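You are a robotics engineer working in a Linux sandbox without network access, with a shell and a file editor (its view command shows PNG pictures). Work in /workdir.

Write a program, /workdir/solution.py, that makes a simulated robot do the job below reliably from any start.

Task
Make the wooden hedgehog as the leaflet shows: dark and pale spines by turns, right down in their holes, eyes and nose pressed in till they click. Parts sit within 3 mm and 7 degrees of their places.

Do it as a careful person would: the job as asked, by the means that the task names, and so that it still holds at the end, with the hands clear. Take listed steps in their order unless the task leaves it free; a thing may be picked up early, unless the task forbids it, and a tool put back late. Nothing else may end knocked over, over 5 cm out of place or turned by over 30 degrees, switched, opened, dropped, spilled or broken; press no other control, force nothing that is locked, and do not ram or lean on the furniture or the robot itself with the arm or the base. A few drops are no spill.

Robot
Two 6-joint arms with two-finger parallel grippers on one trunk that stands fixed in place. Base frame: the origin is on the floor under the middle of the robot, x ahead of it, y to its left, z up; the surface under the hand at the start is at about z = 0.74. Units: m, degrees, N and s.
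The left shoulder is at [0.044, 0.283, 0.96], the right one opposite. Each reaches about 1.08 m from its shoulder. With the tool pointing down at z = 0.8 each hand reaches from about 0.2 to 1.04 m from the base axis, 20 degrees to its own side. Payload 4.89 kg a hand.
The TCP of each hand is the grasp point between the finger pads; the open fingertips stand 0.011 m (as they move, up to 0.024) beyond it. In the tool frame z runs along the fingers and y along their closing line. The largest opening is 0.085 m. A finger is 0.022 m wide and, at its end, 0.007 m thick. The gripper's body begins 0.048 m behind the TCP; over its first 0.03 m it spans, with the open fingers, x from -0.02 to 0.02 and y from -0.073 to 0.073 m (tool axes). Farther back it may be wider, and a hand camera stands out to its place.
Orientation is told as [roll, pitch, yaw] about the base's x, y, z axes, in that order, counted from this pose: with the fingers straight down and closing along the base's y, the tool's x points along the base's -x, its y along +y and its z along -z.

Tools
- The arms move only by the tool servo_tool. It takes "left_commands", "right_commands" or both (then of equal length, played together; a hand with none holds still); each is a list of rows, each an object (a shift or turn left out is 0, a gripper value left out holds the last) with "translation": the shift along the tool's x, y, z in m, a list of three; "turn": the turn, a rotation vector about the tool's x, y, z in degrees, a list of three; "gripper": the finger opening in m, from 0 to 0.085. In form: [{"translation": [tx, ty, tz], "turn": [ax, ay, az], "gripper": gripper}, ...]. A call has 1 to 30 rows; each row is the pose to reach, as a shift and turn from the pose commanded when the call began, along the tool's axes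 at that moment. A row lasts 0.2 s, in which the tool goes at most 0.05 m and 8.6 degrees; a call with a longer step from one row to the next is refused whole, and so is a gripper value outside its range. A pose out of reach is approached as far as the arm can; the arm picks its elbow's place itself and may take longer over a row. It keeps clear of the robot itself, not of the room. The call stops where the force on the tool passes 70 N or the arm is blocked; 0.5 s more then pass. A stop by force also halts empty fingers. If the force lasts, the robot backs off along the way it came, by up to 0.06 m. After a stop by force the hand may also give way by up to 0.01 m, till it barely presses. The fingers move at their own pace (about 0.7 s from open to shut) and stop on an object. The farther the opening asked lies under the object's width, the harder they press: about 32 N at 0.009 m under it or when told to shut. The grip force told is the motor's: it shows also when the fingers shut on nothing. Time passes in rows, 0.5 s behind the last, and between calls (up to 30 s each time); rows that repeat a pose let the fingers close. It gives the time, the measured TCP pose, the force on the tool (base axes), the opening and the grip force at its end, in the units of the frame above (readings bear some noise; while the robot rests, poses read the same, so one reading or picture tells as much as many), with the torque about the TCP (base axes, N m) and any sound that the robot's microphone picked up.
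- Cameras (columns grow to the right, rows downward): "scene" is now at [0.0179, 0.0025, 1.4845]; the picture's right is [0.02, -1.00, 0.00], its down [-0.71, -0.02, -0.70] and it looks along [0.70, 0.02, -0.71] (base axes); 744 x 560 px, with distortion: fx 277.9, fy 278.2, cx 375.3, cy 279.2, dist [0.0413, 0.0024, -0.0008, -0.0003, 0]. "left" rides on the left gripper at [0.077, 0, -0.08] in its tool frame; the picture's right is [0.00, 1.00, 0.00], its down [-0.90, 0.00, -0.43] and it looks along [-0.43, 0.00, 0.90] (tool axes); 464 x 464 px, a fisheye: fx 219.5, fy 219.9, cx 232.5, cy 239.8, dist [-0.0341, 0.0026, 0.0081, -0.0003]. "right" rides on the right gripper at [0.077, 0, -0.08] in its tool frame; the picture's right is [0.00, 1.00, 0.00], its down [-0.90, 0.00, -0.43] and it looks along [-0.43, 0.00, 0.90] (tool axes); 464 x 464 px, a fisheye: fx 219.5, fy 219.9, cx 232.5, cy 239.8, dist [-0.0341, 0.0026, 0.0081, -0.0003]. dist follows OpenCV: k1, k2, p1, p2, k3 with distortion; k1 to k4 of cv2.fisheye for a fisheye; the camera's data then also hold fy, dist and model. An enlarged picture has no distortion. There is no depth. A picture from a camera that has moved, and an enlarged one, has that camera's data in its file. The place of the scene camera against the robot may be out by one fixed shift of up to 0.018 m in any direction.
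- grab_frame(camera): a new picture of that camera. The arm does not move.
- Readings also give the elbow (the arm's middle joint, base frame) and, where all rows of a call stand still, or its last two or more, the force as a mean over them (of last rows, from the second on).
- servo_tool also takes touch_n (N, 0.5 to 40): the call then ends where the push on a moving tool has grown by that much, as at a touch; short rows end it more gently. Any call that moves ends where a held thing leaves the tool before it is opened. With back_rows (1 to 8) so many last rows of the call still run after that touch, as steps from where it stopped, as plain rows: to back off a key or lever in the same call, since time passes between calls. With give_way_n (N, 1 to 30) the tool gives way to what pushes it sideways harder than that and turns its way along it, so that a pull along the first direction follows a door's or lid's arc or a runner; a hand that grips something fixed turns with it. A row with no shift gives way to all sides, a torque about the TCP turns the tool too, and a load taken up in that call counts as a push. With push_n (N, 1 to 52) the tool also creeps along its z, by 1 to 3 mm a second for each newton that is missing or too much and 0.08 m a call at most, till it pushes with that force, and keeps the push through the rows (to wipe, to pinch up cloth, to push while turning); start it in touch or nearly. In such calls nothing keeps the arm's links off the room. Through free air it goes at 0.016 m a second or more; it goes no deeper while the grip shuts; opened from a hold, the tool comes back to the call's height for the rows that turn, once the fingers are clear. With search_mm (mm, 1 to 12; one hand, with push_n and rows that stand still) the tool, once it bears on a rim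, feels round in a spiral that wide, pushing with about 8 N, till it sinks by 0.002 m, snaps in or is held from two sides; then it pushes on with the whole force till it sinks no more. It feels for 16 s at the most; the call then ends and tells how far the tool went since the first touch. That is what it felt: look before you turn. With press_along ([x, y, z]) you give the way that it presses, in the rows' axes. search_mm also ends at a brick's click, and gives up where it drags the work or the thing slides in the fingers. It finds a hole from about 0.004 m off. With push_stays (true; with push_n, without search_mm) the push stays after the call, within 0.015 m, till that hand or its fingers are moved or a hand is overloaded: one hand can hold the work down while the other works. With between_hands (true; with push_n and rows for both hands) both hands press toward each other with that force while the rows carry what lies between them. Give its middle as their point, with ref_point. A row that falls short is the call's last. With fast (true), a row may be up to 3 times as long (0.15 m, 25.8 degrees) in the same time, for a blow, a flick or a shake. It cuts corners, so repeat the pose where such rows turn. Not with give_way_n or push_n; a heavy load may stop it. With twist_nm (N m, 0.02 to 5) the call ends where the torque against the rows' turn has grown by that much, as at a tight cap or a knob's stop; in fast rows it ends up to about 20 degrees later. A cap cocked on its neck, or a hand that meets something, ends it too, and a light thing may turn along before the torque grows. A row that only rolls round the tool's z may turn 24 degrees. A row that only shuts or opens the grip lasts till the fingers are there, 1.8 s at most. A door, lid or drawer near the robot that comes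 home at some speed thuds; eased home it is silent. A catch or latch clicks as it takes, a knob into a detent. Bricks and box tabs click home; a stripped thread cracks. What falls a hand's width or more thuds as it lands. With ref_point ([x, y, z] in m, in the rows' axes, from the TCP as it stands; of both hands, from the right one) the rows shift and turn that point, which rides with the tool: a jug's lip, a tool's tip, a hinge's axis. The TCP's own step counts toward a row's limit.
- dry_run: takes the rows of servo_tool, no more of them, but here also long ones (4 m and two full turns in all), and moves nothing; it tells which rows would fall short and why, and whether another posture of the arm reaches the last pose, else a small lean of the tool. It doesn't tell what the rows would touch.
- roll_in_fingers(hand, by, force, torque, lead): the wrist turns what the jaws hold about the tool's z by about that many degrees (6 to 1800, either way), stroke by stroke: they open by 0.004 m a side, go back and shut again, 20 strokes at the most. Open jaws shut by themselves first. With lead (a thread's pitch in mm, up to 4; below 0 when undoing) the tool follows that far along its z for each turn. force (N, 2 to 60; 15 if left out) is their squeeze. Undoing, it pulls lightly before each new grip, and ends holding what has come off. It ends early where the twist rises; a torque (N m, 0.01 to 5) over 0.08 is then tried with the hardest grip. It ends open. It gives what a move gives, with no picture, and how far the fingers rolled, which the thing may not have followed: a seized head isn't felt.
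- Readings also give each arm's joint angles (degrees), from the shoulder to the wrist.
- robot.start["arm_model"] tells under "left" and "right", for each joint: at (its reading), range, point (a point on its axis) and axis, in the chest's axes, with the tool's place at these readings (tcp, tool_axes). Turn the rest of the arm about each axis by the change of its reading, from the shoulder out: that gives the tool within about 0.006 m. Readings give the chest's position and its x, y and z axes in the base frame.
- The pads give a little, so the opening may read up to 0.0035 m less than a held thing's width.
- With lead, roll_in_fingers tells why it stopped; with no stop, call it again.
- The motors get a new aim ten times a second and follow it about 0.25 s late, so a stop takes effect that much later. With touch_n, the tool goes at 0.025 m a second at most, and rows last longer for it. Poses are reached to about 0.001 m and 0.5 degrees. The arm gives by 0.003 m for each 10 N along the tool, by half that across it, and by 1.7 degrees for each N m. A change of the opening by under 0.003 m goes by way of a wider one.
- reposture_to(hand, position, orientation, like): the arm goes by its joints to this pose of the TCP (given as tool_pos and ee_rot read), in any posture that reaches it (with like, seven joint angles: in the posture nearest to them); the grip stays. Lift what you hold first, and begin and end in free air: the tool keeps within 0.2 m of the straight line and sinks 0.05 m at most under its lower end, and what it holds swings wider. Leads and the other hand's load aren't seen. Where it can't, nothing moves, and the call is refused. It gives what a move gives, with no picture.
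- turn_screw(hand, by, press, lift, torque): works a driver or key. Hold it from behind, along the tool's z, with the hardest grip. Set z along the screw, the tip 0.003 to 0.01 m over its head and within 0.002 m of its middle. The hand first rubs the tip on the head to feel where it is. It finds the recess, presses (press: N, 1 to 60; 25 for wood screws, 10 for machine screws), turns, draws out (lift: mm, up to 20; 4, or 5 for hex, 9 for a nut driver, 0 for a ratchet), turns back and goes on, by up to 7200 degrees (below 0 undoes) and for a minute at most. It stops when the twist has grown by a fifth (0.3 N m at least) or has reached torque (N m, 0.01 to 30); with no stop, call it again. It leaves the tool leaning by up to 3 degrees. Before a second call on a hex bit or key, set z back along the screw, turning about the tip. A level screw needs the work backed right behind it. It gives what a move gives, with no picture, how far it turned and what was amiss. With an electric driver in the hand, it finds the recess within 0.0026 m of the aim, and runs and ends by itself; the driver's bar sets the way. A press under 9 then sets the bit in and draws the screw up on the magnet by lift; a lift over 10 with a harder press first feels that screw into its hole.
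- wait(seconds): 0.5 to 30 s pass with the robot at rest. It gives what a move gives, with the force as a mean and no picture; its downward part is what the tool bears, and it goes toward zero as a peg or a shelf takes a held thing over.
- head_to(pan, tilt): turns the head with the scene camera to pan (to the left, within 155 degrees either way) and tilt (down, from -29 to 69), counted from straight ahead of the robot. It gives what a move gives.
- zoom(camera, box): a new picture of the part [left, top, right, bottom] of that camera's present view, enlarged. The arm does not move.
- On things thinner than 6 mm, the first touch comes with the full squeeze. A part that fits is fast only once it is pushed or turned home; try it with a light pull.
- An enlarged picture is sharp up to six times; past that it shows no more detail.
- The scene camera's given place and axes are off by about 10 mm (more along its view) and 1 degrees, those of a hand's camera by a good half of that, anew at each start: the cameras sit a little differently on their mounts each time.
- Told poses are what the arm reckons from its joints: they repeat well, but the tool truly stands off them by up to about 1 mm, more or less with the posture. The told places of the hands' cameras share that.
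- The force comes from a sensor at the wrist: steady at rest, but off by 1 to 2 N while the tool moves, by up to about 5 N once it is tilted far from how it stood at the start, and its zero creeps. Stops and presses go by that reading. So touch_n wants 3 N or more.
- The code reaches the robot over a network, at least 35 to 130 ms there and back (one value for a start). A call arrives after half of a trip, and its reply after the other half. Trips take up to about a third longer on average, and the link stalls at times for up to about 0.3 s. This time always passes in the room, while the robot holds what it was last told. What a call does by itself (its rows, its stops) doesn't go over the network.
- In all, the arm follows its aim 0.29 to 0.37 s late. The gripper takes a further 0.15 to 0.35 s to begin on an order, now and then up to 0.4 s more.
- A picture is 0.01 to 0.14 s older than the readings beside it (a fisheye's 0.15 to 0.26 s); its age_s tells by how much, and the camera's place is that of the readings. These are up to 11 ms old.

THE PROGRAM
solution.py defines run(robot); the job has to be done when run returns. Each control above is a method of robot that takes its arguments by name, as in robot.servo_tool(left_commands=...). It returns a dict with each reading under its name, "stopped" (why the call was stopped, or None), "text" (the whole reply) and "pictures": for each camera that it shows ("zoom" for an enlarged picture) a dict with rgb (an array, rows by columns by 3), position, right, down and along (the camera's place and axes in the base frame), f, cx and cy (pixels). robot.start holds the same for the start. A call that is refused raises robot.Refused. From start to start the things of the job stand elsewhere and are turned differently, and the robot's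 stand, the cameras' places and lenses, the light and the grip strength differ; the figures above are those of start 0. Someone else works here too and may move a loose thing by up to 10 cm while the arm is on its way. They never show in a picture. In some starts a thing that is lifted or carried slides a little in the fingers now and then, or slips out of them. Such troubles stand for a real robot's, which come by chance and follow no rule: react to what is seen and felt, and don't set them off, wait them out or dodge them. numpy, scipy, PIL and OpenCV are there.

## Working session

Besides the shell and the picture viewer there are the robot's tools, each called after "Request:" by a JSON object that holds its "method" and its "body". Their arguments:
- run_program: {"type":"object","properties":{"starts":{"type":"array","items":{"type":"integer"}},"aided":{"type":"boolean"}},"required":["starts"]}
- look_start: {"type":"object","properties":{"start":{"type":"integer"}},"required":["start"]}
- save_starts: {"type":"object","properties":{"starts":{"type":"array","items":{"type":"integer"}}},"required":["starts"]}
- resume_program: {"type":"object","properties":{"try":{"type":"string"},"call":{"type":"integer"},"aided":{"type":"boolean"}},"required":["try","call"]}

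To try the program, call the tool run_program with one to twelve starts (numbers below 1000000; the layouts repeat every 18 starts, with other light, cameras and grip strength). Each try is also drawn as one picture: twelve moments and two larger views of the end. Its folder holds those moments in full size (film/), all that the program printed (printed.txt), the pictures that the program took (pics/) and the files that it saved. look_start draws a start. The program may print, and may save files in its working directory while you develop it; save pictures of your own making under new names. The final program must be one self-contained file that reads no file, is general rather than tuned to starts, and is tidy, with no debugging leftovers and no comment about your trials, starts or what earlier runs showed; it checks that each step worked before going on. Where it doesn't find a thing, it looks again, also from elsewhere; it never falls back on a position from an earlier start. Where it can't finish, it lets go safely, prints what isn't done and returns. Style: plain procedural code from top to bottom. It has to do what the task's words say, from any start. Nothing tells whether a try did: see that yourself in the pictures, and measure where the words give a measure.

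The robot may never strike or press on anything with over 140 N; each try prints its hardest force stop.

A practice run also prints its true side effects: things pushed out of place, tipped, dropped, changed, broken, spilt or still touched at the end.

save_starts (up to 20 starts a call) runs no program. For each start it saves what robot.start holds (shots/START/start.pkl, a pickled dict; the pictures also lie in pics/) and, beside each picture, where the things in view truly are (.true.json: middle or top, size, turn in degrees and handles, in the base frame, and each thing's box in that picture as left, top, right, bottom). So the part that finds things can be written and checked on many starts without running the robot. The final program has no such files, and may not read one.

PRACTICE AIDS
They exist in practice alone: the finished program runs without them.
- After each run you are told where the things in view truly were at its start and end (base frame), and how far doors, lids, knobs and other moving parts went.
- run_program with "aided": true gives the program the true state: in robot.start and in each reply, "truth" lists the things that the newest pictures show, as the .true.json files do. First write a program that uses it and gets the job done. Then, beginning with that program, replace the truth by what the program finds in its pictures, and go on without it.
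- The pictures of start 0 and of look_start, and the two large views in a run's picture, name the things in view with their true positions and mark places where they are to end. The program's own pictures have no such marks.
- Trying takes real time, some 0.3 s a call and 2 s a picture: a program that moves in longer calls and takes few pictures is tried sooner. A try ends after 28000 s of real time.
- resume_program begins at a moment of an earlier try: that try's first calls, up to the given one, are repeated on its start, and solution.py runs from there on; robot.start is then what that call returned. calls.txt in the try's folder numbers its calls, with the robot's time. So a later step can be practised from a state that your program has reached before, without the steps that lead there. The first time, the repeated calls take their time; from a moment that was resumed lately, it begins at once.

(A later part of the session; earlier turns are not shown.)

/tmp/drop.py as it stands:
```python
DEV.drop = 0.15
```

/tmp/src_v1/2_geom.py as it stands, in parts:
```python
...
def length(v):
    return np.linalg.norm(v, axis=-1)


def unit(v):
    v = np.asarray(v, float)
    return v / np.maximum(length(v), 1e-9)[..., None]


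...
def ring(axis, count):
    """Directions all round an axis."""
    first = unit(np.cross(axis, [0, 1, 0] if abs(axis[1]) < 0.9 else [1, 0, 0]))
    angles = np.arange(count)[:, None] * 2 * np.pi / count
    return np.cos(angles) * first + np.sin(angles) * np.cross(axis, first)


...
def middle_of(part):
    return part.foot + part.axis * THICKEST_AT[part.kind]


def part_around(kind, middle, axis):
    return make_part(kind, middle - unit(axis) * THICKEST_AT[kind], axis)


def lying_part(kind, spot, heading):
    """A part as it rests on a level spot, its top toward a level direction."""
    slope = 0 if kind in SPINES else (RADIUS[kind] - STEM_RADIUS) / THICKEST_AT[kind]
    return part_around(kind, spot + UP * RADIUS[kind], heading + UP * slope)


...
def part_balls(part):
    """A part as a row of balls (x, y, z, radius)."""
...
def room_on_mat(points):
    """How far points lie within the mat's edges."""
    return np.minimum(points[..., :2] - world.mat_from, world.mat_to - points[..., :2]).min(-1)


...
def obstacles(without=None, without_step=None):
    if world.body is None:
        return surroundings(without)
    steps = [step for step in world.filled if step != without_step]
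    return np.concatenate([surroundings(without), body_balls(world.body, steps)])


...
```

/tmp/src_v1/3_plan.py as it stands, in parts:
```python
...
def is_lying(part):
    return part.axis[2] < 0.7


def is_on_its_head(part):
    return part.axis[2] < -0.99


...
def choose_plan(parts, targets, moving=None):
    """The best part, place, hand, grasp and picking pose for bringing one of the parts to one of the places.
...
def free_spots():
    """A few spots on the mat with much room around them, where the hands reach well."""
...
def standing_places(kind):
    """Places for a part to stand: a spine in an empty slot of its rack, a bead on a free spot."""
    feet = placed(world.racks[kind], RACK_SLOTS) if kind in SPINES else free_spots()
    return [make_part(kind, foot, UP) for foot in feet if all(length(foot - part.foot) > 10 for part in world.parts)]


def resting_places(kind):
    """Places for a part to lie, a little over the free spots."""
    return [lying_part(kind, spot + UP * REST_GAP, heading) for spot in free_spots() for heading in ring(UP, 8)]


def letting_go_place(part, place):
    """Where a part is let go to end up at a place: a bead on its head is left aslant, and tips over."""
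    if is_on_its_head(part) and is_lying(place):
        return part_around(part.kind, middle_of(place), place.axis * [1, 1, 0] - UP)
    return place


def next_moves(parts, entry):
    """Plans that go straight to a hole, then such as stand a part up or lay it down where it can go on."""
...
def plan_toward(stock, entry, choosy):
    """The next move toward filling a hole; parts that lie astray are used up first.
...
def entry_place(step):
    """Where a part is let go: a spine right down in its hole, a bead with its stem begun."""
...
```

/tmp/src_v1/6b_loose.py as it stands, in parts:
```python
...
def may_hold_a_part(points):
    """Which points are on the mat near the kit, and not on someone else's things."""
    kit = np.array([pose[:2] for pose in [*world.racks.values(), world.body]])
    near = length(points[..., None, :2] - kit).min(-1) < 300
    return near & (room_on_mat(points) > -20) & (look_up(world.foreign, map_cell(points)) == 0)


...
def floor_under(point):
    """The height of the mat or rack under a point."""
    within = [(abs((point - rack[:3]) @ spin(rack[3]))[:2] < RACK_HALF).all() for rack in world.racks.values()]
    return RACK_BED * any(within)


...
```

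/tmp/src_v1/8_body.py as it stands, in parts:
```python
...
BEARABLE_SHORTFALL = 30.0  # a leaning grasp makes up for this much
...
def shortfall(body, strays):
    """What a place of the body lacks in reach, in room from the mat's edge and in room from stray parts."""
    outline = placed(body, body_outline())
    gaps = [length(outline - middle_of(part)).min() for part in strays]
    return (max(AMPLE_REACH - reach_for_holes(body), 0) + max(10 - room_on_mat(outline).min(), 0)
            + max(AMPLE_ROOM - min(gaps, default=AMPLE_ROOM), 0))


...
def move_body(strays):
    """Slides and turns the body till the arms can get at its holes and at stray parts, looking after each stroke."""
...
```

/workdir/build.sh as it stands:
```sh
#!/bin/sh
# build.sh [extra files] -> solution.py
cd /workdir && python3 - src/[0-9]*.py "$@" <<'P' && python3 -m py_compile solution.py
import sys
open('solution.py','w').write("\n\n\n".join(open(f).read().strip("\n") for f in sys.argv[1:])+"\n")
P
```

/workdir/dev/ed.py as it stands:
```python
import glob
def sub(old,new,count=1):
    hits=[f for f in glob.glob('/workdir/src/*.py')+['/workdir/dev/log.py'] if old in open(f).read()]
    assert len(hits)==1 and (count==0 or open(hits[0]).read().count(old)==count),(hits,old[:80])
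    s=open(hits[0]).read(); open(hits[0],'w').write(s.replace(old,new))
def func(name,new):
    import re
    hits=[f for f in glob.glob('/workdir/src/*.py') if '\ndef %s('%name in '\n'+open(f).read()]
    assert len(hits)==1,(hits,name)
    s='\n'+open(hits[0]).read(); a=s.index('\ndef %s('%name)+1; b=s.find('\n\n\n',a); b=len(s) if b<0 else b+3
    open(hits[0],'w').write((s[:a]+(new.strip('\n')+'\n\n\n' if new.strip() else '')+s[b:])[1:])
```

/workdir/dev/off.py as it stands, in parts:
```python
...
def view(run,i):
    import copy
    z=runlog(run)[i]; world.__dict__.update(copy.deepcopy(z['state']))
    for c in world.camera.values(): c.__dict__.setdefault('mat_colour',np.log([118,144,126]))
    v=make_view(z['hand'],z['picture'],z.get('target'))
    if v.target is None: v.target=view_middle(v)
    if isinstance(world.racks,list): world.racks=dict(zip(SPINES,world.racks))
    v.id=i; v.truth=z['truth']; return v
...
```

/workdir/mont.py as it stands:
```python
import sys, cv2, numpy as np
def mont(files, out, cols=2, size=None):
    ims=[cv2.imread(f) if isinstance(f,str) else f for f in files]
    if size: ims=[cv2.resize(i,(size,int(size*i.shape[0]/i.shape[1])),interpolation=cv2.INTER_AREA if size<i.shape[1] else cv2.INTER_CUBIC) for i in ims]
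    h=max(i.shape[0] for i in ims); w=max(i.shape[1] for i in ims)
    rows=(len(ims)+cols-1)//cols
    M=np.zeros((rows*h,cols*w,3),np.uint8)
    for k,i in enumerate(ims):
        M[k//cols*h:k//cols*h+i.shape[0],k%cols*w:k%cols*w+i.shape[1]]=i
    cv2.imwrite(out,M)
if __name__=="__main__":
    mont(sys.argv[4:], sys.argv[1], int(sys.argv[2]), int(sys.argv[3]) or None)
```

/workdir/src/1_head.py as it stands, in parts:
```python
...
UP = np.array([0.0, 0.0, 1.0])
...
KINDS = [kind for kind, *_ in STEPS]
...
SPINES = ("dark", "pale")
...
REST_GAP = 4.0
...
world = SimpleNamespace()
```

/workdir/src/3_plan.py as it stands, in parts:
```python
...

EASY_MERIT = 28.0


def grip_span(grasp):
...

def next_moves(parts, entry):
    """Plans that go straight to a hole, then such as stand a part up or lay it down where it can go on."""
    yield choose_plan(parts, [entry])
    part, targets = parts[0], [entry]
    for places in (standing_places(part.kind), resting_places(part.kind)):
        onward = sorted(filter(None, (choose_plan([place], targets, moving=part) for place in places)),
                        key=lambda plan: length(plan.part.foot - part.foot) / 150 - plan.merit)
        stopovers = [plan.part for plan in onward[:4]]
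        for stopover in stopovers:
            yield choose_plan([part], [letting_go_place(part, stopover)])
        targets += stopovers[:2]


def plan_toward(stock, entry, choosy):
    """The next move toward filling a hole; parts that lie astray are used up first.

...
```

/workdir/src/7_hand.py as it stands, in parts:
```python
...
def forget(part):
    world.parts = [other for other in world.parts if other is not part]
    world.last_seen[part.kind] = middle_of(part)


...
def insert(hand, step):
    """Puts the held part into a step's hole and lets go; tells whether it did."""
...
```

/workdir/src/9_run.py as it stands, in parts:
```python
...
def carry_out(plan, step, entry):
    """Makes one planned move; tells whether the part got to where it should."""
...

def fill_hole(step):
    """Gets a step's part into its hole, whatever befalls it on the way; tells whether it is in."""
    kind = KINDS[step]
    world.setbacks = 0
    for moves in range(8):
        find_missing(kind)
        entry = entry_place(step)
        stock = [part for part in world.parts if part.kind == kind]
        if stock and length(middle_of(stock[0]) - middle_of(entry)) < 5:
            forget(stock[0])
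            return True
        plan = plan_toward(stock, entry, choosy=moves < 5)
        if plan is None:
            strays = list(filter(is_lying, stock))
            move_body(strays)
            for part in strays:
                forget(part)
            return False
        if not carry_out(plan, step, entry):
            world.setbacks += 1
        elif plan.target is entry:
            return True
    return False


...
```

```bash
cd /workdir && cat src/6a_find.py src/6b_loose.py
```

```text
# ---------------------------------------------------------------- finding things

def wide_views(hand):
    """Views of the table from high up, from one place after another."""
    for x, y in SURVEY_SPOTS:
        yield look_at(hand, np.array([x, y * SIDE[hand], 0]), 290, 400)


def view_middle(view):
    return on_plane(view, np.array(view.clear.shape) / 2, 0)


def search_body(view, centre, span):
    """The body's pose, if the view shows it anywhere within a span of that point."""
    rough, score = search_on_mat(view, body_cloud(), 0.7, centre, span, range(0, 360, 15))
    if score < 0.25:
        return None
    known = view.hand in world.calibrated
    sight = camera_of(view)[0] - placed(rough, [10, 0, 20])
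    for height in (0,) if known else (0, -14, 14, -28, 28):
        body = rough + np.r_[sight * height / sight[2], 0]
        for _ in range(2):
            body, quality, _ = fit_body([view], body, 3, 0.5 if known else 6)
        if quality > 0.7:
            return body
    return None


def find_body(hand):
    """Looks for the body where it was, then all over the table; tells whether it was found."""
    wide = wide_views(hand)
    while True:
        if world.body is not None:
            view = look_at(hand, placed(world.body, [5, 0, 30]), 130, 300)
            body = search_body(view, world.body, 90)
            if body is not None:
                world.body = body
                return True
        view = next(wide, None)
        if view is None:
            return False
        rough, score = search_on_mat(view, body_cloud(), 0.7, view_middle(view), 270, range(0, 360, 15))
        if score > 0.3:
            world.body = rough


def feel_crown(hand):
    """How much higher than thought the body's top is, by a touch of the shut fingers."""
    tcp = placed(world.body, CROWN) + UP * FINGERTIP
    axes = max((tool_axes(yaw) for yaw in (0, -45, 45)),
               key=lambda axes: min(clearance(tcp[None], axes[None], 0, surroundings())[0], 10))
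    if spare_reach(hand, tcp + 15 * UP, axes) < 5 or travel(hand, tcp + 15 * UP, axes, opening=0):
        return 0.0
    free = force_on(hand)[2]
    for depth in (2, 3.5, 5):
        move(hand, [(tcp - depth * UP, axes)], step=2, touch=8)
        push = force_on(hand)[2] - free
        if push > 2:
            break
    excess = tool_pose(hand)[0][2] - tcp[2] + push * PAD_GIVE
    shift(hand, 25 * UP)
    return excess if push > 2 and abs(excess) < 3 else 0.0


def calibrate(hand):
    """Finds how the hand's camera truly sits, and the mat's height, from views of the body and a touch."""
    camera, views, seen = world.camera[hand], [], []

    def misfit(unknown):
        rims = placed(unknown[:4], RIMS)
        gaps = [(project(view, rims, unknown[4:]) - pixels).ravel() for view, pixels in zip(views, seen)]
        return np.r_[np.concatenate(gaps), (camera.error + unknown[4:]) / [10, 10, 10, 1, 1, 1],
                     (world.origin[hand][2] + unknown[2] - TABLE_HEIGHT) / 4]

    def adopt(body, nudge):
        camera.error = camera.error + nudge
        world.origin[hand] = world.origin[hand] + UP * body[2]
        world.body = body * [1, 1, 0, 1]

    for distance, yaw, pitch, bearing in CALIBRATION_VIEWS:
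        views.append(look_at(hand, placed(world.body, [5, 0, 45]), 100, distance, yaw * SIDE[hand], pitch, bearing))
        body = search_body(views[-1], world.body, 54)
        if body is None:
            return False
        seen.append(project(views[-1], placed(body, RIMS)))
        solved = least_squares(misfit, np.r_[body, np.zeros(6)])
        if solved.fun.std() > 2.5:
            return False
        adopt(solved.x[:4], solved.x[4:])
    slack = np.diag([3, 3, 3, 0.5, 0.5, 0.5])
    body, quality, nudge = fit_body(views, world.body, 1, 3, slack)
    adopt(body, nudge)
    if quality > 0.7:
        world.origin[hand] = world.origin[hand] + UP * feel_crown(hand)
        body, quality, nudge = fit_body(views, world.body, 1, 0.01, slack)
        adopt(body, nudge)
    return quality > 0.7


def find_rack(hand, wide):
    """Notes the rack on a hand's side and the spines in it; tells whether there was one."""
    rough, score = search_on_mat(wide, rack_cloud(), 0.42, view_middle(wide), 150, (-12, 0, 12))
    if score < 0.4:
        return False
    view = look_at(hand, rough[:3] + UP * RACK_HEIGHT, 110, 280)
    ways = ways_to_move(np.diag([3, 3, 0.5]), [UP * 2])
    motion, pieces = fit_shape([view], [(placed(rough, rack_cloud()), FROM_WOOD_TO_MAT)], rough[:3], ways,
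                               (6, 2, 1), blockers_for(hand))
    if share_on_edges(pieces) < 0.5:
        return False
    rack = rough + [motion[0], motion[1], 0, motion[5]]
    board = np.median(look_up(view.light, project(view, rack_balls(rack)[:, :3])))
    feet = placed(rack, RACK_SLOTS)
    stems = project(view, feet[:, None] + np.arange(25, 70, 3)[:, None] * UP)
    kind = "dark" if np.median(look_up(view.light, stems)) < board - 0.65 else "pale"
    world.racks[kind] = rack
    world.parts += [make_part(kind, foot, UP) for foot in feet]
    return True


def disc(radius):
    return cv2.getStructuringElement(cv2.MORPH_ELLIPSE, (2 * round(radius) + 1,) * 2)


def map_table(views):
    """Notes the mat's bounds, and the leaflet and other things on it that must not be touched."""
    xs, ys = MAP_XS, MAP_YS
    cells = grid(xs, ys, [0]).reshape(len(xs), len(ys), 3)
    seen, mat, paper = np.zeros((3, len(xs), len(ys)), np.uint8)
    own = [placed(world.body, body_cloud())] + [placed(rack, rack_cloud()) for rack in world.racks.values()]
    own += [part_shape(part)[1][0] for part in world.parts]
    for view in views:
        clear = view.clear.copy()
        for cloud in own:
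            paint(view, clear, cloud, 0)
        clear, warmth, light = (look_up(image, project(view, cells))
                                for image in (cv2.erode(clear, disc(3)), view.warmth, view.light))
        green = clear & (warmth < 0.11)
        seen |= clear
        mat |= green
        paper |= clear & ~green & (warmth < 0.33) & (light > np.median(light[green > 0]))
    mat = cv2.morphologyEx(mat, cv2.MORPH_OPEN, disc(1))
    world.mat_from = np.array([xs[mat.sum(1) > 25][0], ys[mat.sum(0) > 15][0]])
    world.mat_to = np.array([xs[-1], ys[mat.sum(0) > 15][-1]])
    stuff = seen & ~mat & (room_on_mat(cells) > 6)
    stuff = cv2.morphologyEx(stuff, cv2.MORPH_OPEN, disc(3))
    paper = cv2.morphologyEx(cv2.morphologyEx(paper, cv2.MORPH_OPEN, disc(1)), cv2.MORPH_CLOSE, disc(14))
    inward = cv2.distanceTransform(1 - mat, cv2.DIST_L2, 3) * MAP_PITCH
    cells[..., 2] = np.where(cv2.dilate(paper, disc(4)), np.minimum(1.3 * inward, CLUTTER_HEIGHT), CLUTTER_HEIGHT)
    keep = stuff - cv2.erode(stuff, disc(1))
    keep[::3, ::3] = 1
    world.clutter = balls(cells[(keep & stuff & (inward < 80)) > 0], 4.0)
    world.foreign = stuff


# ---------------------------------------------------------------- finding loose parts

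def hand_near(point):
    """The hand that is nearer to a point at the moment."""
    return min(HANDS, key=lambda hand: length(tool_pose(hand)[0] - point))


def may_hold_a_part(points):
    """Which points are on the mat near the kit, and not on someone else's things."""
    kit = np.array([pose[:2] for pose in [*world.racks.values(), world.body]])
    near = length(points[..., None, :2] - kit).min(-1) < 300
    return near & (room_on_mat(points) > -20) & (look_up(world.foreign, map_cell(points)) == 0)


def all_of(*degrees):
    return np.clip(degrees, 0, 1).prod(0)


def bead_score(view, kind):
    """From 0 to 1, how much each pixel looks like the middle of such a bead that is not yet known."""
    radius = RADIUS[kind] * pixels_per_mm(view, view.target)
    if kind == "nose":
        likely = np.clip((view.warmth - 0.6) / 0.3, 0, 1)
    else:
        around = cv2.morphologyEx(view.light, cv2.MORPH_CLOSE, np.ones((int(4 * radius),) * 2))
        likely = all_of((around - view.light) / 0.35, -view.light / 0.3, (view.warmth - 0.04) / 0.08,
                        (0.5 - view.warmth) / 0.12, (0.19 - view.yellow) / 0.1)
    stem_covered = cv2.morphologyEx(likely, cv2.MORPH_CLOSE, disc(0.6 * radius))
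    discs = [disc(share * radius).astype(np.float32) for share in (0.85, 1.2, 1.7)]
    score = 0.0
    for image in np.where(view.clear, [likely, stem_covered], 0.5).astype(np.float32):
        inner, middle, outer = (cv2.filter2D(image, -1, kernel) * view.clear for kernel in discs)
        score = np.maximum(score, inner / discs[0].sum() - 1.5 * (outer - middle) / (discs[2].sum() - discs[1].sum()))
    for part in known_parts():
        paint(view, score, part_shape(part)[1][0], 0)
    return score


def spot_beads(view, kind, least):
    """The places where a view seems to show a bead that is not yet known, the likeliest first."""
    score = bead_score(view, kind)
    places = []
    while score.max() > least:
        pixel = cv2.minMaxLoc(score)[3]
        cv2.circle(score, pixel, int(2 * RADIUS[kind] * pixels_per_mm(view, view.target)), 0, -1)
        places.append(on_plane(view, np.array(pixel), max(view.target[2], 10)))
    return [place for place in places if may_hold_a_part(place)]


def spine_colour(view, kind):
    """From 0 to 1, how much each pixel looks like a spine of that wood that is not yet known."""
    if kind == "pale":
        likely = all_of((view.yellow - 0.55 * view.warmth - 0.06) / 0.08, (view.warmth - 0.15) / 0.1)
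    else:
        on_body = np.zeros(view.light.shape, np.float32)
        paint(view, on_body, placed(world.body, body_cloud()), 1)
        likely = all_of((-view.light - 0.4) / (0.35 + 0.75 * on_body), (view.warmth - 0.3) / 0.15)
    likely = cv2.morphologyEx(likely.astype(np.float32), cv2.MORPH_CLOSE, disc(1.5 * pixels_per_mm(view, view.target)))
    likely[view.clear == 0] = UNSEEN
    for part in known_parts():
        paint(view, likely, np.concatenate([cloud for cloud, _ in part_shape(part)]), UNSEEN)
    return cv2.GaussianBlur(likely, (0, 0), 0.6 * pixels_per_mm(view, view.target))


def search_spine(views, kind):
    """The likeliest place of a stray spine in some views, and how likely it is (0 to 1).

    Many poses are tried at random; the best are kept and varied less and less."""
    stations = np.array([2, 9, 16, 23, 30, 38, 46, 54, 62, 69, 74])
    radii = np.interp(stations, *SPINE_PROFILE.T)
    along = np.r_[np.tile(stations, 4), -2.5, SPINE_LENGTH + 2.5] - THICKEST_AT[kind]
    aside = np.r_[radii - 1.5, 1.5 - radii, radii + 1.5, -1.5 - radii, 0, 0]
    weights = np.r_[np.full(22, 1 / 22), np.full(24, -0.8 / 24)]
    colours = [spine_colour(view, kind) for view in views]
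    pixels = np.argwhere(cv2.erode(colours[0], disc(2 * pixels_per_mm(views[0], views[0].target))) > 0.5)[:, ::-1]
    pixels = pixels[may_hold_a_part(on_plane(views[0], pixels, 6))]
    if not len(pixels):
        return None, 0.0
    chance = np.random.default_rng(0)
    lying = chance.choice([0, 0, RACK_BED], 12000)
    upright, anyhow = chance.uniform(0, 100, 3000), chance.uniform(0, 100, 12000)
    heights = np.r_[lying, upright, anyhow] + RADIUS[kind]
    middles = on_plane(views[0], chance.choice(pixels, len(heights)), heights)
    axes = chance.normal(size=middles.shape)
    axes[:len(lying), 2] = 0
    axes[len(lying):-len(anyhow)] = UP
    for spread in (4, 3, 2.5, 2, 1.5, 1, 0.7, 0):
        axes = unit(axes)
        lowest = middles[:, 2] + np.minimum(axes[:, 2] * along.min(), axes[:, 2] * along.max())
        match, side_on = 0.0, 0.0
        for view, likely in zip(views, colours):
            across = np.cross(axes, unit(middles - camera_of(view)[0]))
            points = middles[:, None] + axes[:, None] * along[:, None] + unit(across)[:, None] * aside[:, None]
            match += look_up(likely, project(view, points), UNSEEN) @ weights / len(views)
            side_on += length(across) * len(views) / 0.6
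        scores = match * np.minimum(side_on, 1) + np.minimum(np.minimum(lowest + 3, middles[:, 2] - 5), 0) / 20
        best = np.repeat(np.argsort(-scores)[:200], 20)
        middles = middles[best] + chance.normal(0, spread / 2, (len(best), 3))
        axes = axes[best] + chance.normal(0, spread / 40, (len(best), 3))
    return part_around(kind, middles[0], axes[0]), scores.max()


def look_twice(hand, point, radius):
    """Two close views of a point, from well apart, from where the least stands in front of it."""
    things = obstacles()
    towards = things[:, :3] - point
    choices = grid((0, -45, 45, -90, 90), (-15, 0, 15, 35))
    sights = np.array([-tool_axes(yaw, pitch) @ sight_line(15) for yaw, pitch in choices])
    along = sights @ towards.T
    gaps = np.sqrt(length(towards) ** 2 - along ** 2 + 1e-6) - things[:, 3]
    merit = np.where(along > 8, gaps, 99).min(1).clip(None, radius / 3) - abs(choices[:, 0]) / 60 + 5 * sights[:, 2]
    for _ in range(2):
        best = merit.argmax()
        yield look_at(hand, point, radius, 220, *choices[best])
        merit[angle_between(sights, sights[best]) < 24] = -99


def crossing(first, second):
    """The point where two rays pass each other, and by how much they miss."""
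    ranges = np.linalg.lstsq(np.c_[first[1], -second[1]], second[0] - first[0], rcond=None)[0]
    a, b = (place + direction * far for (place, direction), far in zip((first, second), ranges))
    return (a + b) / 2, length(a - b)


def floor_under(point):
    """The height of the mat or rack under a point."""
    within = [(abs((point - rack[:3]) @ spin(rack[3]))[:2] < RACK_HALF).all() for rack in world.racks.values()]
    return RACK_BED * any(within)


def all_blockers(hand, skip_step=None):
    solids = [rack_balls(rack) for rack in world.racks.values()] + [body_balls(world.body, [])]
    return np.concatenate([blockers_for(hand, skip_step), np.concatenate(solids) + [0, 0, -3, 1]])


def at_rest(part):
    """Sets a part that seems to lie on the mat or a rack right onto it."""
    for height in (0, RACK_BED):
        rest = lying_part(part.kind, np.r_[middle_of(part)[:2], height], unit(part.axis * [1, 1, 0]))
        if length(middle_of(rest) - middle_of(part)) < 4 and angle_between(rest.axis, part.axis) < 5:
            return rest
    return part


def inspect_bead(hand, kind, near):
    """Looks closely at what seemed to be a bead; gives its place, or None if it is none."""
    views, rays = [], []
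    for view in look_twice(hand, near, 38):
        views.append(view)
        rays.append([ray_through(view, project(view, place)) for place in spot_beads(view, kind, 0.3)[:3]])
        if not rays[-1]:
            return None
    crossings = [crossing(*pair) for pair in product(*rays)]
    middle, miss = min(crossings, key=lambda met: met[1] + length(met[0] - near) / 10)
    if miss > 5 or not floor_under(middle) < middle[2] < 90:
        return None
    blockers = all_blockers(hand)
    bead, quality = fit_ball(views, part_around(kind, middle, UP), np.diag([1.5, 1.5, 3]), blockers)
    middle = middle_of(bead)
    if quality < 0.6:
        return None
    floor = floor_under(middle)
    if abs(middle[2] - floor - THICKEST_AT[kind]) < 3.5:
        return make_part(kind, np.r_[middle[:2], floor], UP)
    ways = ways_to_move(np.eye(3) * 0.3, [UP * 8])
    lying, stem, _ = max((fit_part(views, lying_part(kind, middle - UP * RADIUS[kind], heading), ways, 2, blockers)
                          for heading in ring(UP, 24)), key=lambda fit: fit[1])
    if middle[2] > floor + RADIUS[kind] + 4.5:
        return lying if stem > 0.7 else bead
    upturned = part_around(kind, np.r_[middle[:2], floor + RADIUS[kind]], -UP)
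    _, stem_on_top, _ = fit_part(views, upturned, ways_to_move(np.eye(3) * 0.5), 2, blockers)
    if stem > max(stem_on_top, 0.5):
        return at_rest(lying)
    in_a_slot = floor > 0 and stem_on_top < 0.4
    return bead if in_a_slot else upturned


def inspect_spine(hand, kind, near):
    """Looks closely at what seemed to be a spine; gives its place, or None if it is none."""
    views = list(look_twice(hand, near, 70))
    spine, score = search_spine(views, kind)
    if score < 0.35:
        return None
    ways = ways_to_move(np.eye(3) * 2, ring(spine.axis, 4)[:2] * 3)
    spine, _, quality = fit_part(views, spine, ways, 4, all_blockers(hand))
    return at_rest(spine) if quality > 0.7 and may_hold_a_part(middle_of(spine)) else None


def notice_part(view, kind):
    """Looks closer at what seems to be a part not yet known; tells whether one was found."""
    if kind in SPINES:
        spine, score = search_spine([view], kind)
        places = [spine.foot + spine.axis * SPINE_LENGTH / 2] if score > 0.55 else []
    else:
        places = spot_beads(view, kind, 0.42)[:3]
    for near in places:
        part = (inspect_spine if kind in SPINES else inspect_bead)(hand_for(near), kind, near)
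        if part and all(length(middle_of(part) - middle_of(other)) > 8 for other in known_parts()):
            world.parts.insert(0, part)
            return True
    return False


def is_missing(kind):
    return sum(part.kind == kind for part in known_parts()) + world.given_up.count(kind) < COUNT[kind]


def search_views(near):
    """Views all over the kit's part of the mat, from a point outward: from above, then aslant."""
    middle = np.mean(list(world.racks.values()), axis=0)
    spots = grid(middle[0] + np.array([-90, 40]), middle[1] + np.arange(-2, 3) * 135, [0])
    spots = [near * [1, 1, 0]] + sorted(spots, key=lambda spot: length(spot - near))
    rounds = [(spots[:5], 0, 10), (spots[:3], 70, -15), (spots[:3], -70, -15), (spots[5:], 0, 10), (spots[1:], 0, -15)]
    for some, yaw, pitch in rounds:
        for spot in some:
            yield look_at(hand_for(spot), spot, 125, 300, yaw, pitch, 12)


def find_missing(kind):
    """Searches till all parts of a kind are known, or gives up those that are nowhere to be seen."""
    if is_missing(kind):
        find_body(hand_near(world.body[:3]))
        for view in search_views(world.last_seen[kind]):
            while notice_part(view, kind):
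                if not is_missing(kind):
                    return
    while is_missing(kind):
        world.given_up.append(kind)


def survey():
    """Finds the body, the racks and the beads; tells whether the work can begin."""
    wide = {}
    for hand in HANDS:
        if not any(find_body(hand) and calibrate(hand) for _ in range(3)):
            return False
        world.calibrated.add(hand)
        wide[hand] = next((view for view in wide_views(hand) if find_rack(hand, view)), None)
    if len(world.racks) < 2:
        return False
    map_table(wide.values())
    for kind, hands in (("nose", HANDS[::-1]), ("eye", HANDS)):
        for hand in hands:
            while is_missing(kind) and notice_part(wide[hand], kind):
                pass
    world.last_seen = dict.fromkeys(COUNT, world.body[:3])
    return True
```

```bash
cd /workdir && cat > /tmp/i1.py <<'E'
exec(open('/workdir/dev/off.py').read())
v=view('029_start227',144)
print([ (p.kind,middle_of(p),p.axis) for p in world.parts], world.filled, world.body)
s=np.sin(np.radians([-30.1,54.4])); ax=np.r_[s,-np.sqrt(1-s@s)]
part=part_around('pale',np.array([792.6,-137.4,16.5]),ax)
world.parts=[p for p in world.parts if p.kind!='pale']+[part]
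entry=entry_place(14)
t=time.time()
for p in next_moves([part],entry):
    print(None if p is None else (p.hand,middle_of(p.target),p.target.axis,p.merit), time.time()-t)
E
python3 /tmp/i1.py
```

```text
[] [0, 1, 2, 3, 4, 5, 6, 7, 8, 9, 10, 11, 12, 13] [736.57  -6.17  -0.09 160.28]
None 0.028037071228027344
None 1.7951452732086182
None 1.8224029541015625
None 1.8495557308197021
None 1.8768670558929443
None 4.435064077377319
None 4.605621576309204
None 4.775028228759766
None 4.94324254989624
```

```bash
cd /workdir && cp -r src /tmp/src_v2 && cat > /tmp/e.py <<'E'
exec(open('/workdir/dev/ed.py').read())
sub('''        if plan is None:
            strays = list(filter(is_lying, stock))
            move_body(strays)
            for part in strays:
                forget(part)
            return False
''','''        if plan is None:
            make_room(step)
            return False
''')
sub('''def fill_hole(step):''','''def strays_of(kind):
    return [part for part in world.parts if part.kind == kind and is_lying(part)]


def make_room(step):
    """Where no plan leads on: lays a stray part out in the open, and moves the body if it lies badly."""
    kind = KINDS[step]
    plan = choose_plan(strays_of(kind), resting_places(kind))
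    if plan:
        carry_out(plan, step, None)
    move_body(strays_of(kind))
    for part in strays_of(kind):
        forget(part)


def fill_hole(step):''')
E
python3 /tmp/e.py && cat >> /tmp/i1.py <<'E'
t=time.time()
p=choose_plan(strays_of('pale'),resting_places('pale'))
print('lay',p.hand,middle_of(p.target),p.target.axis,p.merit,time.time()-t)
for k in range(4):
    q=lying_part('pale',middle_of(p.target)*[1,1,0],unit(p.target.axis*[1,1,0])) if is_lying(p.target) else p.target
    world.parts=[x for x in world.parts if x.kind!='pale']+[q]
    t=time.time(); p=plan_toward([q],entry,True)
    print(None if p is None else (p.hand,middle_of(p.target),p.target.axis,p.merit,p.target is entry),time.time()-t)
    if p is None or p.target is entry: break
E
python3 /tmp/i1.py | tail -5
```

```text
lay right [659.19 -90.34  10.  ] [0. 1. 0.] 26.282962326536758 4.10627007484436
('right', array([659.19,  89.66,  10.  ]), array([0., 1., 0.]), np.float64(29.3279760860153), False) 4.410046339035034
('left', array([659.19, -90.34,  10.  ]), array([-0., -1.,  0.]), np.float64(31.443217501429274), False) 4.452875137329102
('right', array([659.19,  89.66,  10.  ]), array([0., 1., 0.]), np.float64(31.189514078264754), False) 4.576418876647949
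('left', array([659.19, -90.34,  10.  ]), array([-0., -1.,  0.]), np.float64(31.443217501429274), False) 4.576795816421509
```

```bash
cd /workdir && cat > /tmp/i2.py <<'E'
exec(open('/workdir/dev/off.py').read())
v=view('029_start227',144)
entry=entry_place(14)
print(world.racks)
for spot,h in (([659.2,-90.3,0],[0,1,0]),([659.2,89.7,0],[0,1,0]),([659.2,-90.3,0],[0,-1,0])):
    q=lying_part('pale',np.array(spot),np.array(h,float))
    world.parts=[q]
    print(spot,h)
    for p in next_moves([q],entry):
        print('  ',None if p is None else (p.hand,middle_of(p.target),p.target.axis,round(p.merit,1),round(p.pick.merit,1),round(p.put.merit,1)))
E
python3 /tmp/i2.py
```

```text
{'dark': array([758.5 , 174.93,   0.  ,   0.51]), 'pale': array([ 759.89, -195.61,    0.  ,    0.21])}
[659.2, -90.3, 0] [0, 1, 0]
   None
   None
   None
   None
   None
   ('right', array([659.19,  89.66,  10.  ]), array([0., 1., 0.]), np.float64(29.3), np.float64(14.0), np.float64(14.5))
   None
   None
   None
[659.2, 89.7, 0] [0, 1, 0]
   None
   ('left', array([ 825.32, -175.36,   32.  ]), array([0., 0., 1.]), np.float64(26.5), np.float64(12.9), np.float64(14.2))
   ('left', array([ 783.32, -175.52,   32.  ]), array([0., 0., 1.]), np.float64(26.3), np.float64(12.9), np.float64(14.1))
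   ('left', array([ 741.32, -175.68,   32.  ]), array([0., 0., 1.]), np.float64(26.2), np.float64(12.9), np.float64(13.9))
   ('left', array([ 741.47, -215.68,   32.  ]), array([0., 0., 1.]), np.float64(26.2), np.float64(12.9), np.float64(13.9))
   ('left', array([659.19, -90.34,  10.  ]), array([-0., -1.,  0.]), np.float64(31.4), np.float64(16.2), np.float64(16.8))
   ('left', array([759.19,  89.66,  10.  ]), array([0.71, 0.71, 0.  ]), np.float64(30.9), np.float64(16.2), np.float64(16.3))
   ('left', array([659.19, -90.34,  10.  ]), array([-0.71, -0.71,  0.  ]), np.float64(32.2), np.float64(16.2), np.float64(17.6))
   ('right', array([659.19, -90.34,  10.  ]), array([ 0.71, -0.71,  0.  ]), np.float64(29.5), np.float64(15.4), np.float64(16.3))
[659.2, -90.3, 0] [0, -1, 0]
   None
   ('right', array([ 741.47, -215.68,   32.  ]), array([0., 0., 1.]), np.float64(23.8), np.float64(8.4), np.float64(16.1))
   ('right', array([ 783.32, -175.52,   32.  ]), array([0., 0., 1.]), np.float64(26.3), np.float64(12.9), np.float64(14.1))
   ('right', array([ 741.32, -175.68,   32.  ]), array([0., 0., 1.]), np.float64(26.2), np.float64(12.9), np.float64(14.0))
   ('right', array([ 783.47, -215.52,   32.  ]), array([0., 0., 1.]), np.float64(26.3), np.float64(12.9), np.float64(14.1))
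   ('left', array([659.19,  89.66,  10.  ]), array([-0.71,  0.71,  0.  ]), np.float64(31.2), np.float64(15.4), np.float64(17.9))
   ('right', array([779.19, -90.34,  10.  ]), array([ 0.71, -0.71,  0.  ]), np.float64(31.3), np.float64(16.2), np.float64(16.7))
   ('right', array([779.19, -90.34,  10.  ]), array([-0., -1.,  0.]), np.float64(32.2), np.float64(16.2), np.float64(17.5))
   ('right', array([659.19,  89.66,  10.  ]), array([0., 1., 0.]), np.float64(31.3), np.float64(16.2), np.float64(16.6))
```

```bash
cd /workdir && cat > /tmp/e.py <<'E'
exec(open('/workdir/dev/ed.py').read())
func('next_moves','''
def next_moves(parts, entry):
    """Plans that go straight to a hole, then such as stand a part up or lay it down where it can go on."""
    yield choose_plan(parts, [entry])
    part, targets = parts[0], [entry]
    for places in (standing_places(part.kind), resting_places(part.kind)):
        sequels = sorted(filter(None, (choose_plan([place], targets, moving=part) for place in places)),
                         key=lambda sequel: length(sequel.part.foot - part.foot) / 150 - sequel.merit)
        for sequel in sequels[:4]:
            plan = choose_plan([part], [letting_go_place(part, sequel.part)])
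            if plan and is_lying(plan.target):
                plan.merit = min(plan.merit, sequel.merit - DETOUR_COST)
            yield plan
        targets += [sequel.part for sequel in sequels[:2]]
''')
sub('EASY_MERIT = 28.0\n','EASY_MERIT = 28.0\nDETOUR_COST = 3.0\n')
E
python3 /tmp/e.py && python3 /tmp/i1.py | tail -5; ls /tmp/*.py | head -80
```

```text
lay right [659.19 -90.34  10.  ] [0. 1. 0.] 26.282962326536758 4.024889230728149
('right', array([659.19,  89.66,  10.  ]), array([0., 1., 0.]), np.float64(27.24921247601216), False) 4.853225946426392
('left', array([659.19, -90.34,  10.  ]), array([-0., -1.,  0.]), np.float64(27.249269678906337), False) 4.75468635559082
('right', array([659.19,  89.66,  10.  ]), array([-0.71,  0.71,  0.  ]), np.float64(26.986220257100715), False) 4.65173864364624
('right', array([ 741.32, -175.68,   32.  ]), array([0., 0., 1.]), np.float64(27.60368510792883), False) 4.7044782638549805
/tmp/a.py
/tmp/b.py
/tmp/c.py
/tmp/d.py
/tmp/drop.py
/tmp/e.py
/tmp/ev.py
/tmp/final_v1.py
/tmp/i1.py
/tmp/i2.py
/tmp/ins.py
/tmp/lf.py
/tmp/ll.py
/tmp/mc.py
/tmp/mk.py
/tmp/r1.py
/tmp/rg.py
/tmp/rk.py
/tmp/sh.py
/tmp/t.py
/tmp/t1.py
/tmp/t2.py
/tmp/t3.py
/tmp/t4.py
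/tmp/tilt.py
/tmp/v.py
/tmp/var.py
```

```bash
cd /workdir && cat > /tmp/e.py <<'E'
exec(open('/workdir/dev/ed.py').read())
func('resting_places','''
def resting_places(kind):
    return [lying_part(kind, spot, heading) for spot in free_spots() for heading in ring(UP, 8)]
''')
func('letting_go_place','''
def letting_go_place(part, place):
    """Where a part is let go to end up at a place: a little over the mat if it is to lie there.

    A bead on its head is left aslant, and tips over."""
    if not is_lying(place):
        return place
    axis = place.axis * [1, 1, 0] - UP if is_on_its_head(part) else place.axis
    return part_around(part.kind, middle_of(place) + UP * REST_GAP, axis)
''')
func('make_room','''
def make_room(step):
    """Where no plan leads on: lays a stray part out in the open, and moves the body if it lies badly."""
    kind = KINDS[step]
    for part in strays_of(kind)[:1]:
        plan = choose_plan([part], [letting_go_place(part, place) for place in resting_places(kind)])
        if plan:
            carry_out(plan, step, None)
    move_body(strays_of(kind))
    for part in strays_of(kind):
        forget(part)
''')
E
python3 /tmp/e.py && sed -i "s/p=choose_plan(strays_of('pale'),resting_places('pale'))/p=choose_plan(strays_of('pale'),[letting_go_place(part,x) for x in resting_places('pale')])/" /tmp/i1.py && python3 /tmp/i1.py | tail -5; cat dev/mc.py; echo ----; cat /tmp/mc.py; nproc
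```

```text
None 4.574155807495117
lay right [659.19  89.66  10.  ] [-0. -1.  0.] 26.9949720303368 3.9240739345550537
('left', array([659.19, -90.34,  10.  ]), array([ 0.71, -0.71,  0.  ]), np.float64(24.023189154184426), False) 4.7618443965911865
('right', array([ 825.32, -175.36,   32.  ]), array([0., 0., 1.]), np.float64(27.281083787945615), False) 4.703185796737671
('right', array([680.99,  39.04,  53.7 ]), array([-0.34,  0.38,  0.86]), np.float64(30.733918222637566), True) 0.2626950740814209
exec(open('/workdir/dev/off.py').read())
LAY=[(754,-83,164,740,155),(812,41,-85,790,205),(721,-44,66,740,105),(773,-95,3,740,105),(722,9,173,740,155),(757,55,88,790,205),(790,-19,34,790,155),(757,12,-160,790,155),(835,-15,-84,790,155),(772,-41,-79,740,105),(716,-21,-100,740,155),(723,4,-32,740,155),(744,11,6,740,155),(831,-107,-111,790,105),(718,4,132,740,155),(741,53,26,740,155),(791,66,13,790,155),(802,-78,-156,790,105)]
def setup(s):
    bx,by,yaw,x0,y0=LAY[s]
    world.body=np.array([bx,by,0,yaw],float); world.racks={'dark':np.array([x0+18,y0+20,0,0.]),'pale':np.array([x0+18,y0+20-370,0,0.])}
    world.parts=[make_part(k,placed(r,sl),UP) for k,r in world.racks.items() for sl in RACK_SLOTS]
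    d=np.array([x0-740,y0-155,0,0])
    world.clutter=BASE['clutter']+d; world.mat_from=BASE['mat_from']+d[:2]; world.mat_to=BASE['mat_to']+d[:2]; world.filled=[]
BASE=runlog('016_start0')[30]['state']
----
exec(open('/workdir/dev/mc.py').read())
rng=np.random.default_rng(int(sys.argv[1])); N=int(sys.argv[2])
runs={int(d.split('start')[1].split('/')[0])%18:d for d in sorted(glob.glob('/workdir/runs/02*/log.pkl'))}
if not os.path.exists('/tmp/states.pkl'):
    S={}
    for s,d in runs.items():
        L=pickle.load(open(d,'rb')); S[s]=next(z['state'] for z in L if z['tag']=='second_look')
    pickle.dump(S,open('/tmp/states.pkl','wb'))
S=pickle.load(open('/tmp/states.pkl','rb'))
import copy,collections
res=collections.Counter()
for n in range(N):
    s=rng.choice(list(S)); world.__dict__.update(copy.deepcopy(S[s])); world.setbacks=0
    step=rng.integers(3); kind=KINDS[step]; world.filled=list(range(step))
    beads=[p for p in world.parts if p.kind==kind]
    if not beads: continue
    b=beads[0]; world.parts=[p for p in world.parts if p is not b and not (p.kind=='eye' and step>0)]
    while True:
        a=rng.uniform(0,7); p=b.foot*[1,1,0]+rng.uniform(30,100)*np.array([np.cos(a),np.sin(a),0])
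        gap=length(obstacles()[:,:2]-p[:2]).min()
        if room_on_mat(p)>5 and gap>float(sys.argv[3]) and may_hold_a_part(p): break
    a=rng.uniform(0,7); mode=rng.choice(['head','lie'])
    part=part_around(kind,p+UP*RADIUS[kind],-UP) if mode=='head' else lying_part(kind,p,np.array([np.cos(a),np.sin(a),0]))
    out=[]; t=time.time()
    for k in range(6):
        world.parts.insert(0,part); entry=entry_place(step)
        plan=plan_toward([part],entry,k<4); world.parts.pop(0)
        if plan is None: out.append('NONE'); break
        out.append('%s%.0f'%('in' if plan.target is entry else 'lay' if is_lying(plan.target) else 'stand',plan.merit))
        if plan.target is entry: break
        T=plan.target; part=lying_part(kind,middle_of(T)*[1,1,0],unit(T.axis*[1,1,0])) if is_lying(T) else T
    res[len(out) if out[-1]!='NONE' else 'NONE']+=1
    if out[-1]=='NONE' or len(out)>2 or min(int(o[-2:].lstrip('ydn')) for o in out)<27: print(s,kind,mode,p,'gap %.0f'%gap,'clutter %.0f'%length(world.clutter[:,:2]-p[:2]).min(),out,'%.0fs'%(time.time()-t),flush=True)
print(res)
2
```

```bash
cd /workdir && cat > /tmp/mc2.py <<'E'
exec(open('/workdir/dev/off.py').read())
rng=np.random.default_rng(int(sys.argv[1])); N=int(sys.argv[2])
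S=pickle.load(open('/tmp/states.pkl','rb'))
import copy,collections
res=collections.Counter()
for n in range(N):
    s=rng.choice(list(S)); world.__dict__.update(copy.deepcopy(S[s])); world.setbacks=0
    step=rng.integers(3,15); kind=KINDS[step]; world.filled=list(range(step))
    if shortfall(world.body,[])>BEARABLE_SHORTFALL: continue
    P=[]
    for k in SPINES:
        P+=[p for p in world.parts if p.kind==k][KINDS[:step+1].count(k):]
    world.parts=P
    while True:
        f=rng.uniform(); p=(world.body[:3]*f+world.racks[kind][:3]*(1-f))*[1,1,0]+np.r_[rng.normal(0,50,2),0]
        a=rng.uniform(0,7); part=lying_part(kind,p+UP*floor_under(p),np.array([np.cos(a),np.sin(a),0]))
        B=part_balls(part); O=obstacles()
        if floor_under(p)>0: O=O[O[:,2]>21]
        gap=(length(O[:,None,:2]-B[:,:2])-O[:,3:]-B[:,3]).min()
        if room_on_mat(p)>5 and gap>1 and may_hold_a_part(p): break
    out=[]; t=time.time()
    for k in range(7):
        world.parts.insert(0,part); entry=entry_place(step)
        plan=plan_toward([part],entry,k<4)
        if plan is None and 'room' not in out:
            plan=choose_plan([part],[letting_go_place(part,x) for x in resting_places(kind)]); out.append('room')
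        world.parts.pop(0)
        if plan is None: out.append('NONE'); break
        out.append('%s%.0f'%('in' if plan.target is entry else 'lay' if is_lying(plan.target) else 'stand',plan.merit))
        if plan.target is entry: break
        T=plan.target; part=lying_part(kind,middle_of(T)*[1,1,0],unit(T.axis*[1,1,0])) if is_lying(T) else T
    res[len(out) if out[-1]!='NONE' else 'NONE']+=1
    print(s,step,kind,p[:2].round(),'gap %.0f'%gap,' '.join(out),'%.0fs'%(time.time()-t),flush=True)
print(res)
E
(OMP_NUM_THREADS=1 timeout 500 python3 /tmp/mc2.py 1 60 > /tmp/o1.txt 2>&1 &) ; OMP_NUM_THREADS=1 timeout 500 python3 /tmp/mc.py 2 50 12 | tail -20; sleep 100; cat /tmp/o1.txt
```

```text
1 eye head [749.05 282.93   0.  ] gap 16 clutter 219 ['lay28', 'stand31', 'in30'] 6s
6 eye head [684.31 239.71   0.  ] gap 47 clutter 299 ['lay28', 'stand31', 'in30'] 6s
5 eye head [663.59 313.29   0.  ] gap 78 clutter 325 ['lay28', 'stand31', 'in29'] 6s
17 eye head [746.79  12.14   0.  ] gap 54 clutter 189 ['lay29', 'stand32', 'in29'] 6s
7 eye lie [701.15 260.52   0.  ] gap 24 clutter 268 ['lay28', 'stand30', 'in29'] 6s
1 eye head [684.58 222.21   0.  ] gap 38 clutter 257 ['lay28', 'stand31', 'in29'] 6s
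16 eye head [831.46 254.24   0.  ] gap 37 clutter 169 ['lay28', 'stand31', 'in30'] 6s
3 eye head [639.55 191.32   0.  ] gap 43 clutter 263 ['lay28', 'stand31', 'in30'] 6s
14 eye lie [654.13 148.51   0.  ] gap 21 clutter 241 ['lay27', 'stand30', 'in29'] 7s
7 eye head [730.77 241.3    0.  ] gap 25 clutter 233 ['lay28', 'stand30', 'in29'] 6s
7 eye head [660.16 195.43   0.  ] gap 58 clutter 288 ['lay28', 'stand30', 'in29'] 6s
15 eye lie [624.52 240.75   0.  ] gap 24 clutter 286 ['lay28', 'stand31', 'in30'] 6s
6 eye head [806.68 258.21   0.  ] gap 43 clutter 215 ['lay28', 'stand31', 'in30'] 6s
13 eye head [791.92 220.12   0.  ] gap 54 clutter 224 ['lay29', 'stand32', 'in29'] 6s
4 eye head [662.63  94.58   0.  ] gap 40 clutter 213 ['lay28', 'stand31', 'in29'] 7s
3 eye lie [677.44  53.25   0.  ] gap 19 clutter 219 ['lay28', 'stand31', 'in30'] 6s
14 eye head [656.79 175.54   0.  ] gap 18 clutter 239 ['lay27', 'stand30', 'in29'] 6s
17 eye lie [729.86  30.07   0.  ] gap 53 clutter 206 ['lay28', 'stand31', 'in29'] 5s
8 eye lie [775.49 253.82   0.  ] gap 38 clutter 231 ['lay28', 'stand31', 'in29'] 6s
Counter({3: 35, 2: 13, 1: 2})
10 14 pale [ 688. -123.] gap 9 lay24 stand28 in32 10s
7 9 pale [ 810. -162.] gap 40 lay26 in29 4s
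14 5 dark [749. 116.] gap 7 lay25 stand28 in35 7s
10 14 pale [711.  82.] gap 5 lay25 stand28 in32 7s
10 14 pale [ 732. -269.] gap 12 lay19 stand28 in32 7s
10 13 pale [ 795. -214.] gap 36 lay23 stand28 in32 6s
13 13 pale [ 804. -218.] gap 9 room NONE 9s
14 3 pale [ 713. -136.] gap 11 lay25 in28 3s
10 12 dark [751. 165.] gap 64 lay25 stand28 in34 10s
7 6 dark [674. 100.] gap 39 in28 3s
0 10 dark [800.  57.] gap 32 lay26 in29 4s
10 14 pale [ 743. -186.] gap 25 lay18 stand28 in32 12s
14 12 dark [680.  94.] gap 3 lay24 in28 11s
4 6 dark [723. 105.] gap 3 room NONE 11s
17 11 dark [805. 123.] gap 59 lay23 stand28 in35 11s
14 12 dark [691. 143.] gap 55 lay25 in28 10s
0 6 dark [755.  85.] gap 35 in28 0s
0 11 dark [823.  85.] gap 1 lay25 in28 9s
Counter({3: 8, 2: 6, 'NONE': 2, 1: 2})
```

```bash
cd /workdir && sleep 120; tail -32 /tmp/o1.txt | awk '{print $0}' | tail -5; pkill -f mc2.py; ./build.sh dev/log.py /tmp/drop.py && python3 dev/lint.py | head; df -h /workdir | tail -1
```

```text
17 11 dark [805. 123.] gap 59 lay23 stand28 in35 11s
14 12 dark [691. 143.] gap 55 lay25 in28 10s
0 6 dark [755.  85.] gap 35 in28 0s
0 11 dark [823.  85.] gap 1 lay25 in28 9s
Counter({3: 8, 2: 6, 'NONE': 2, 1: 2})
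twice make_view
twice fit_shape
twice fit_part
twice fit_ball
twice fit_body
twice move
twice DEV
twice set_fingers
twice DEV
twice DEV
/dev/vda        252G   12G   70G  15% /
```

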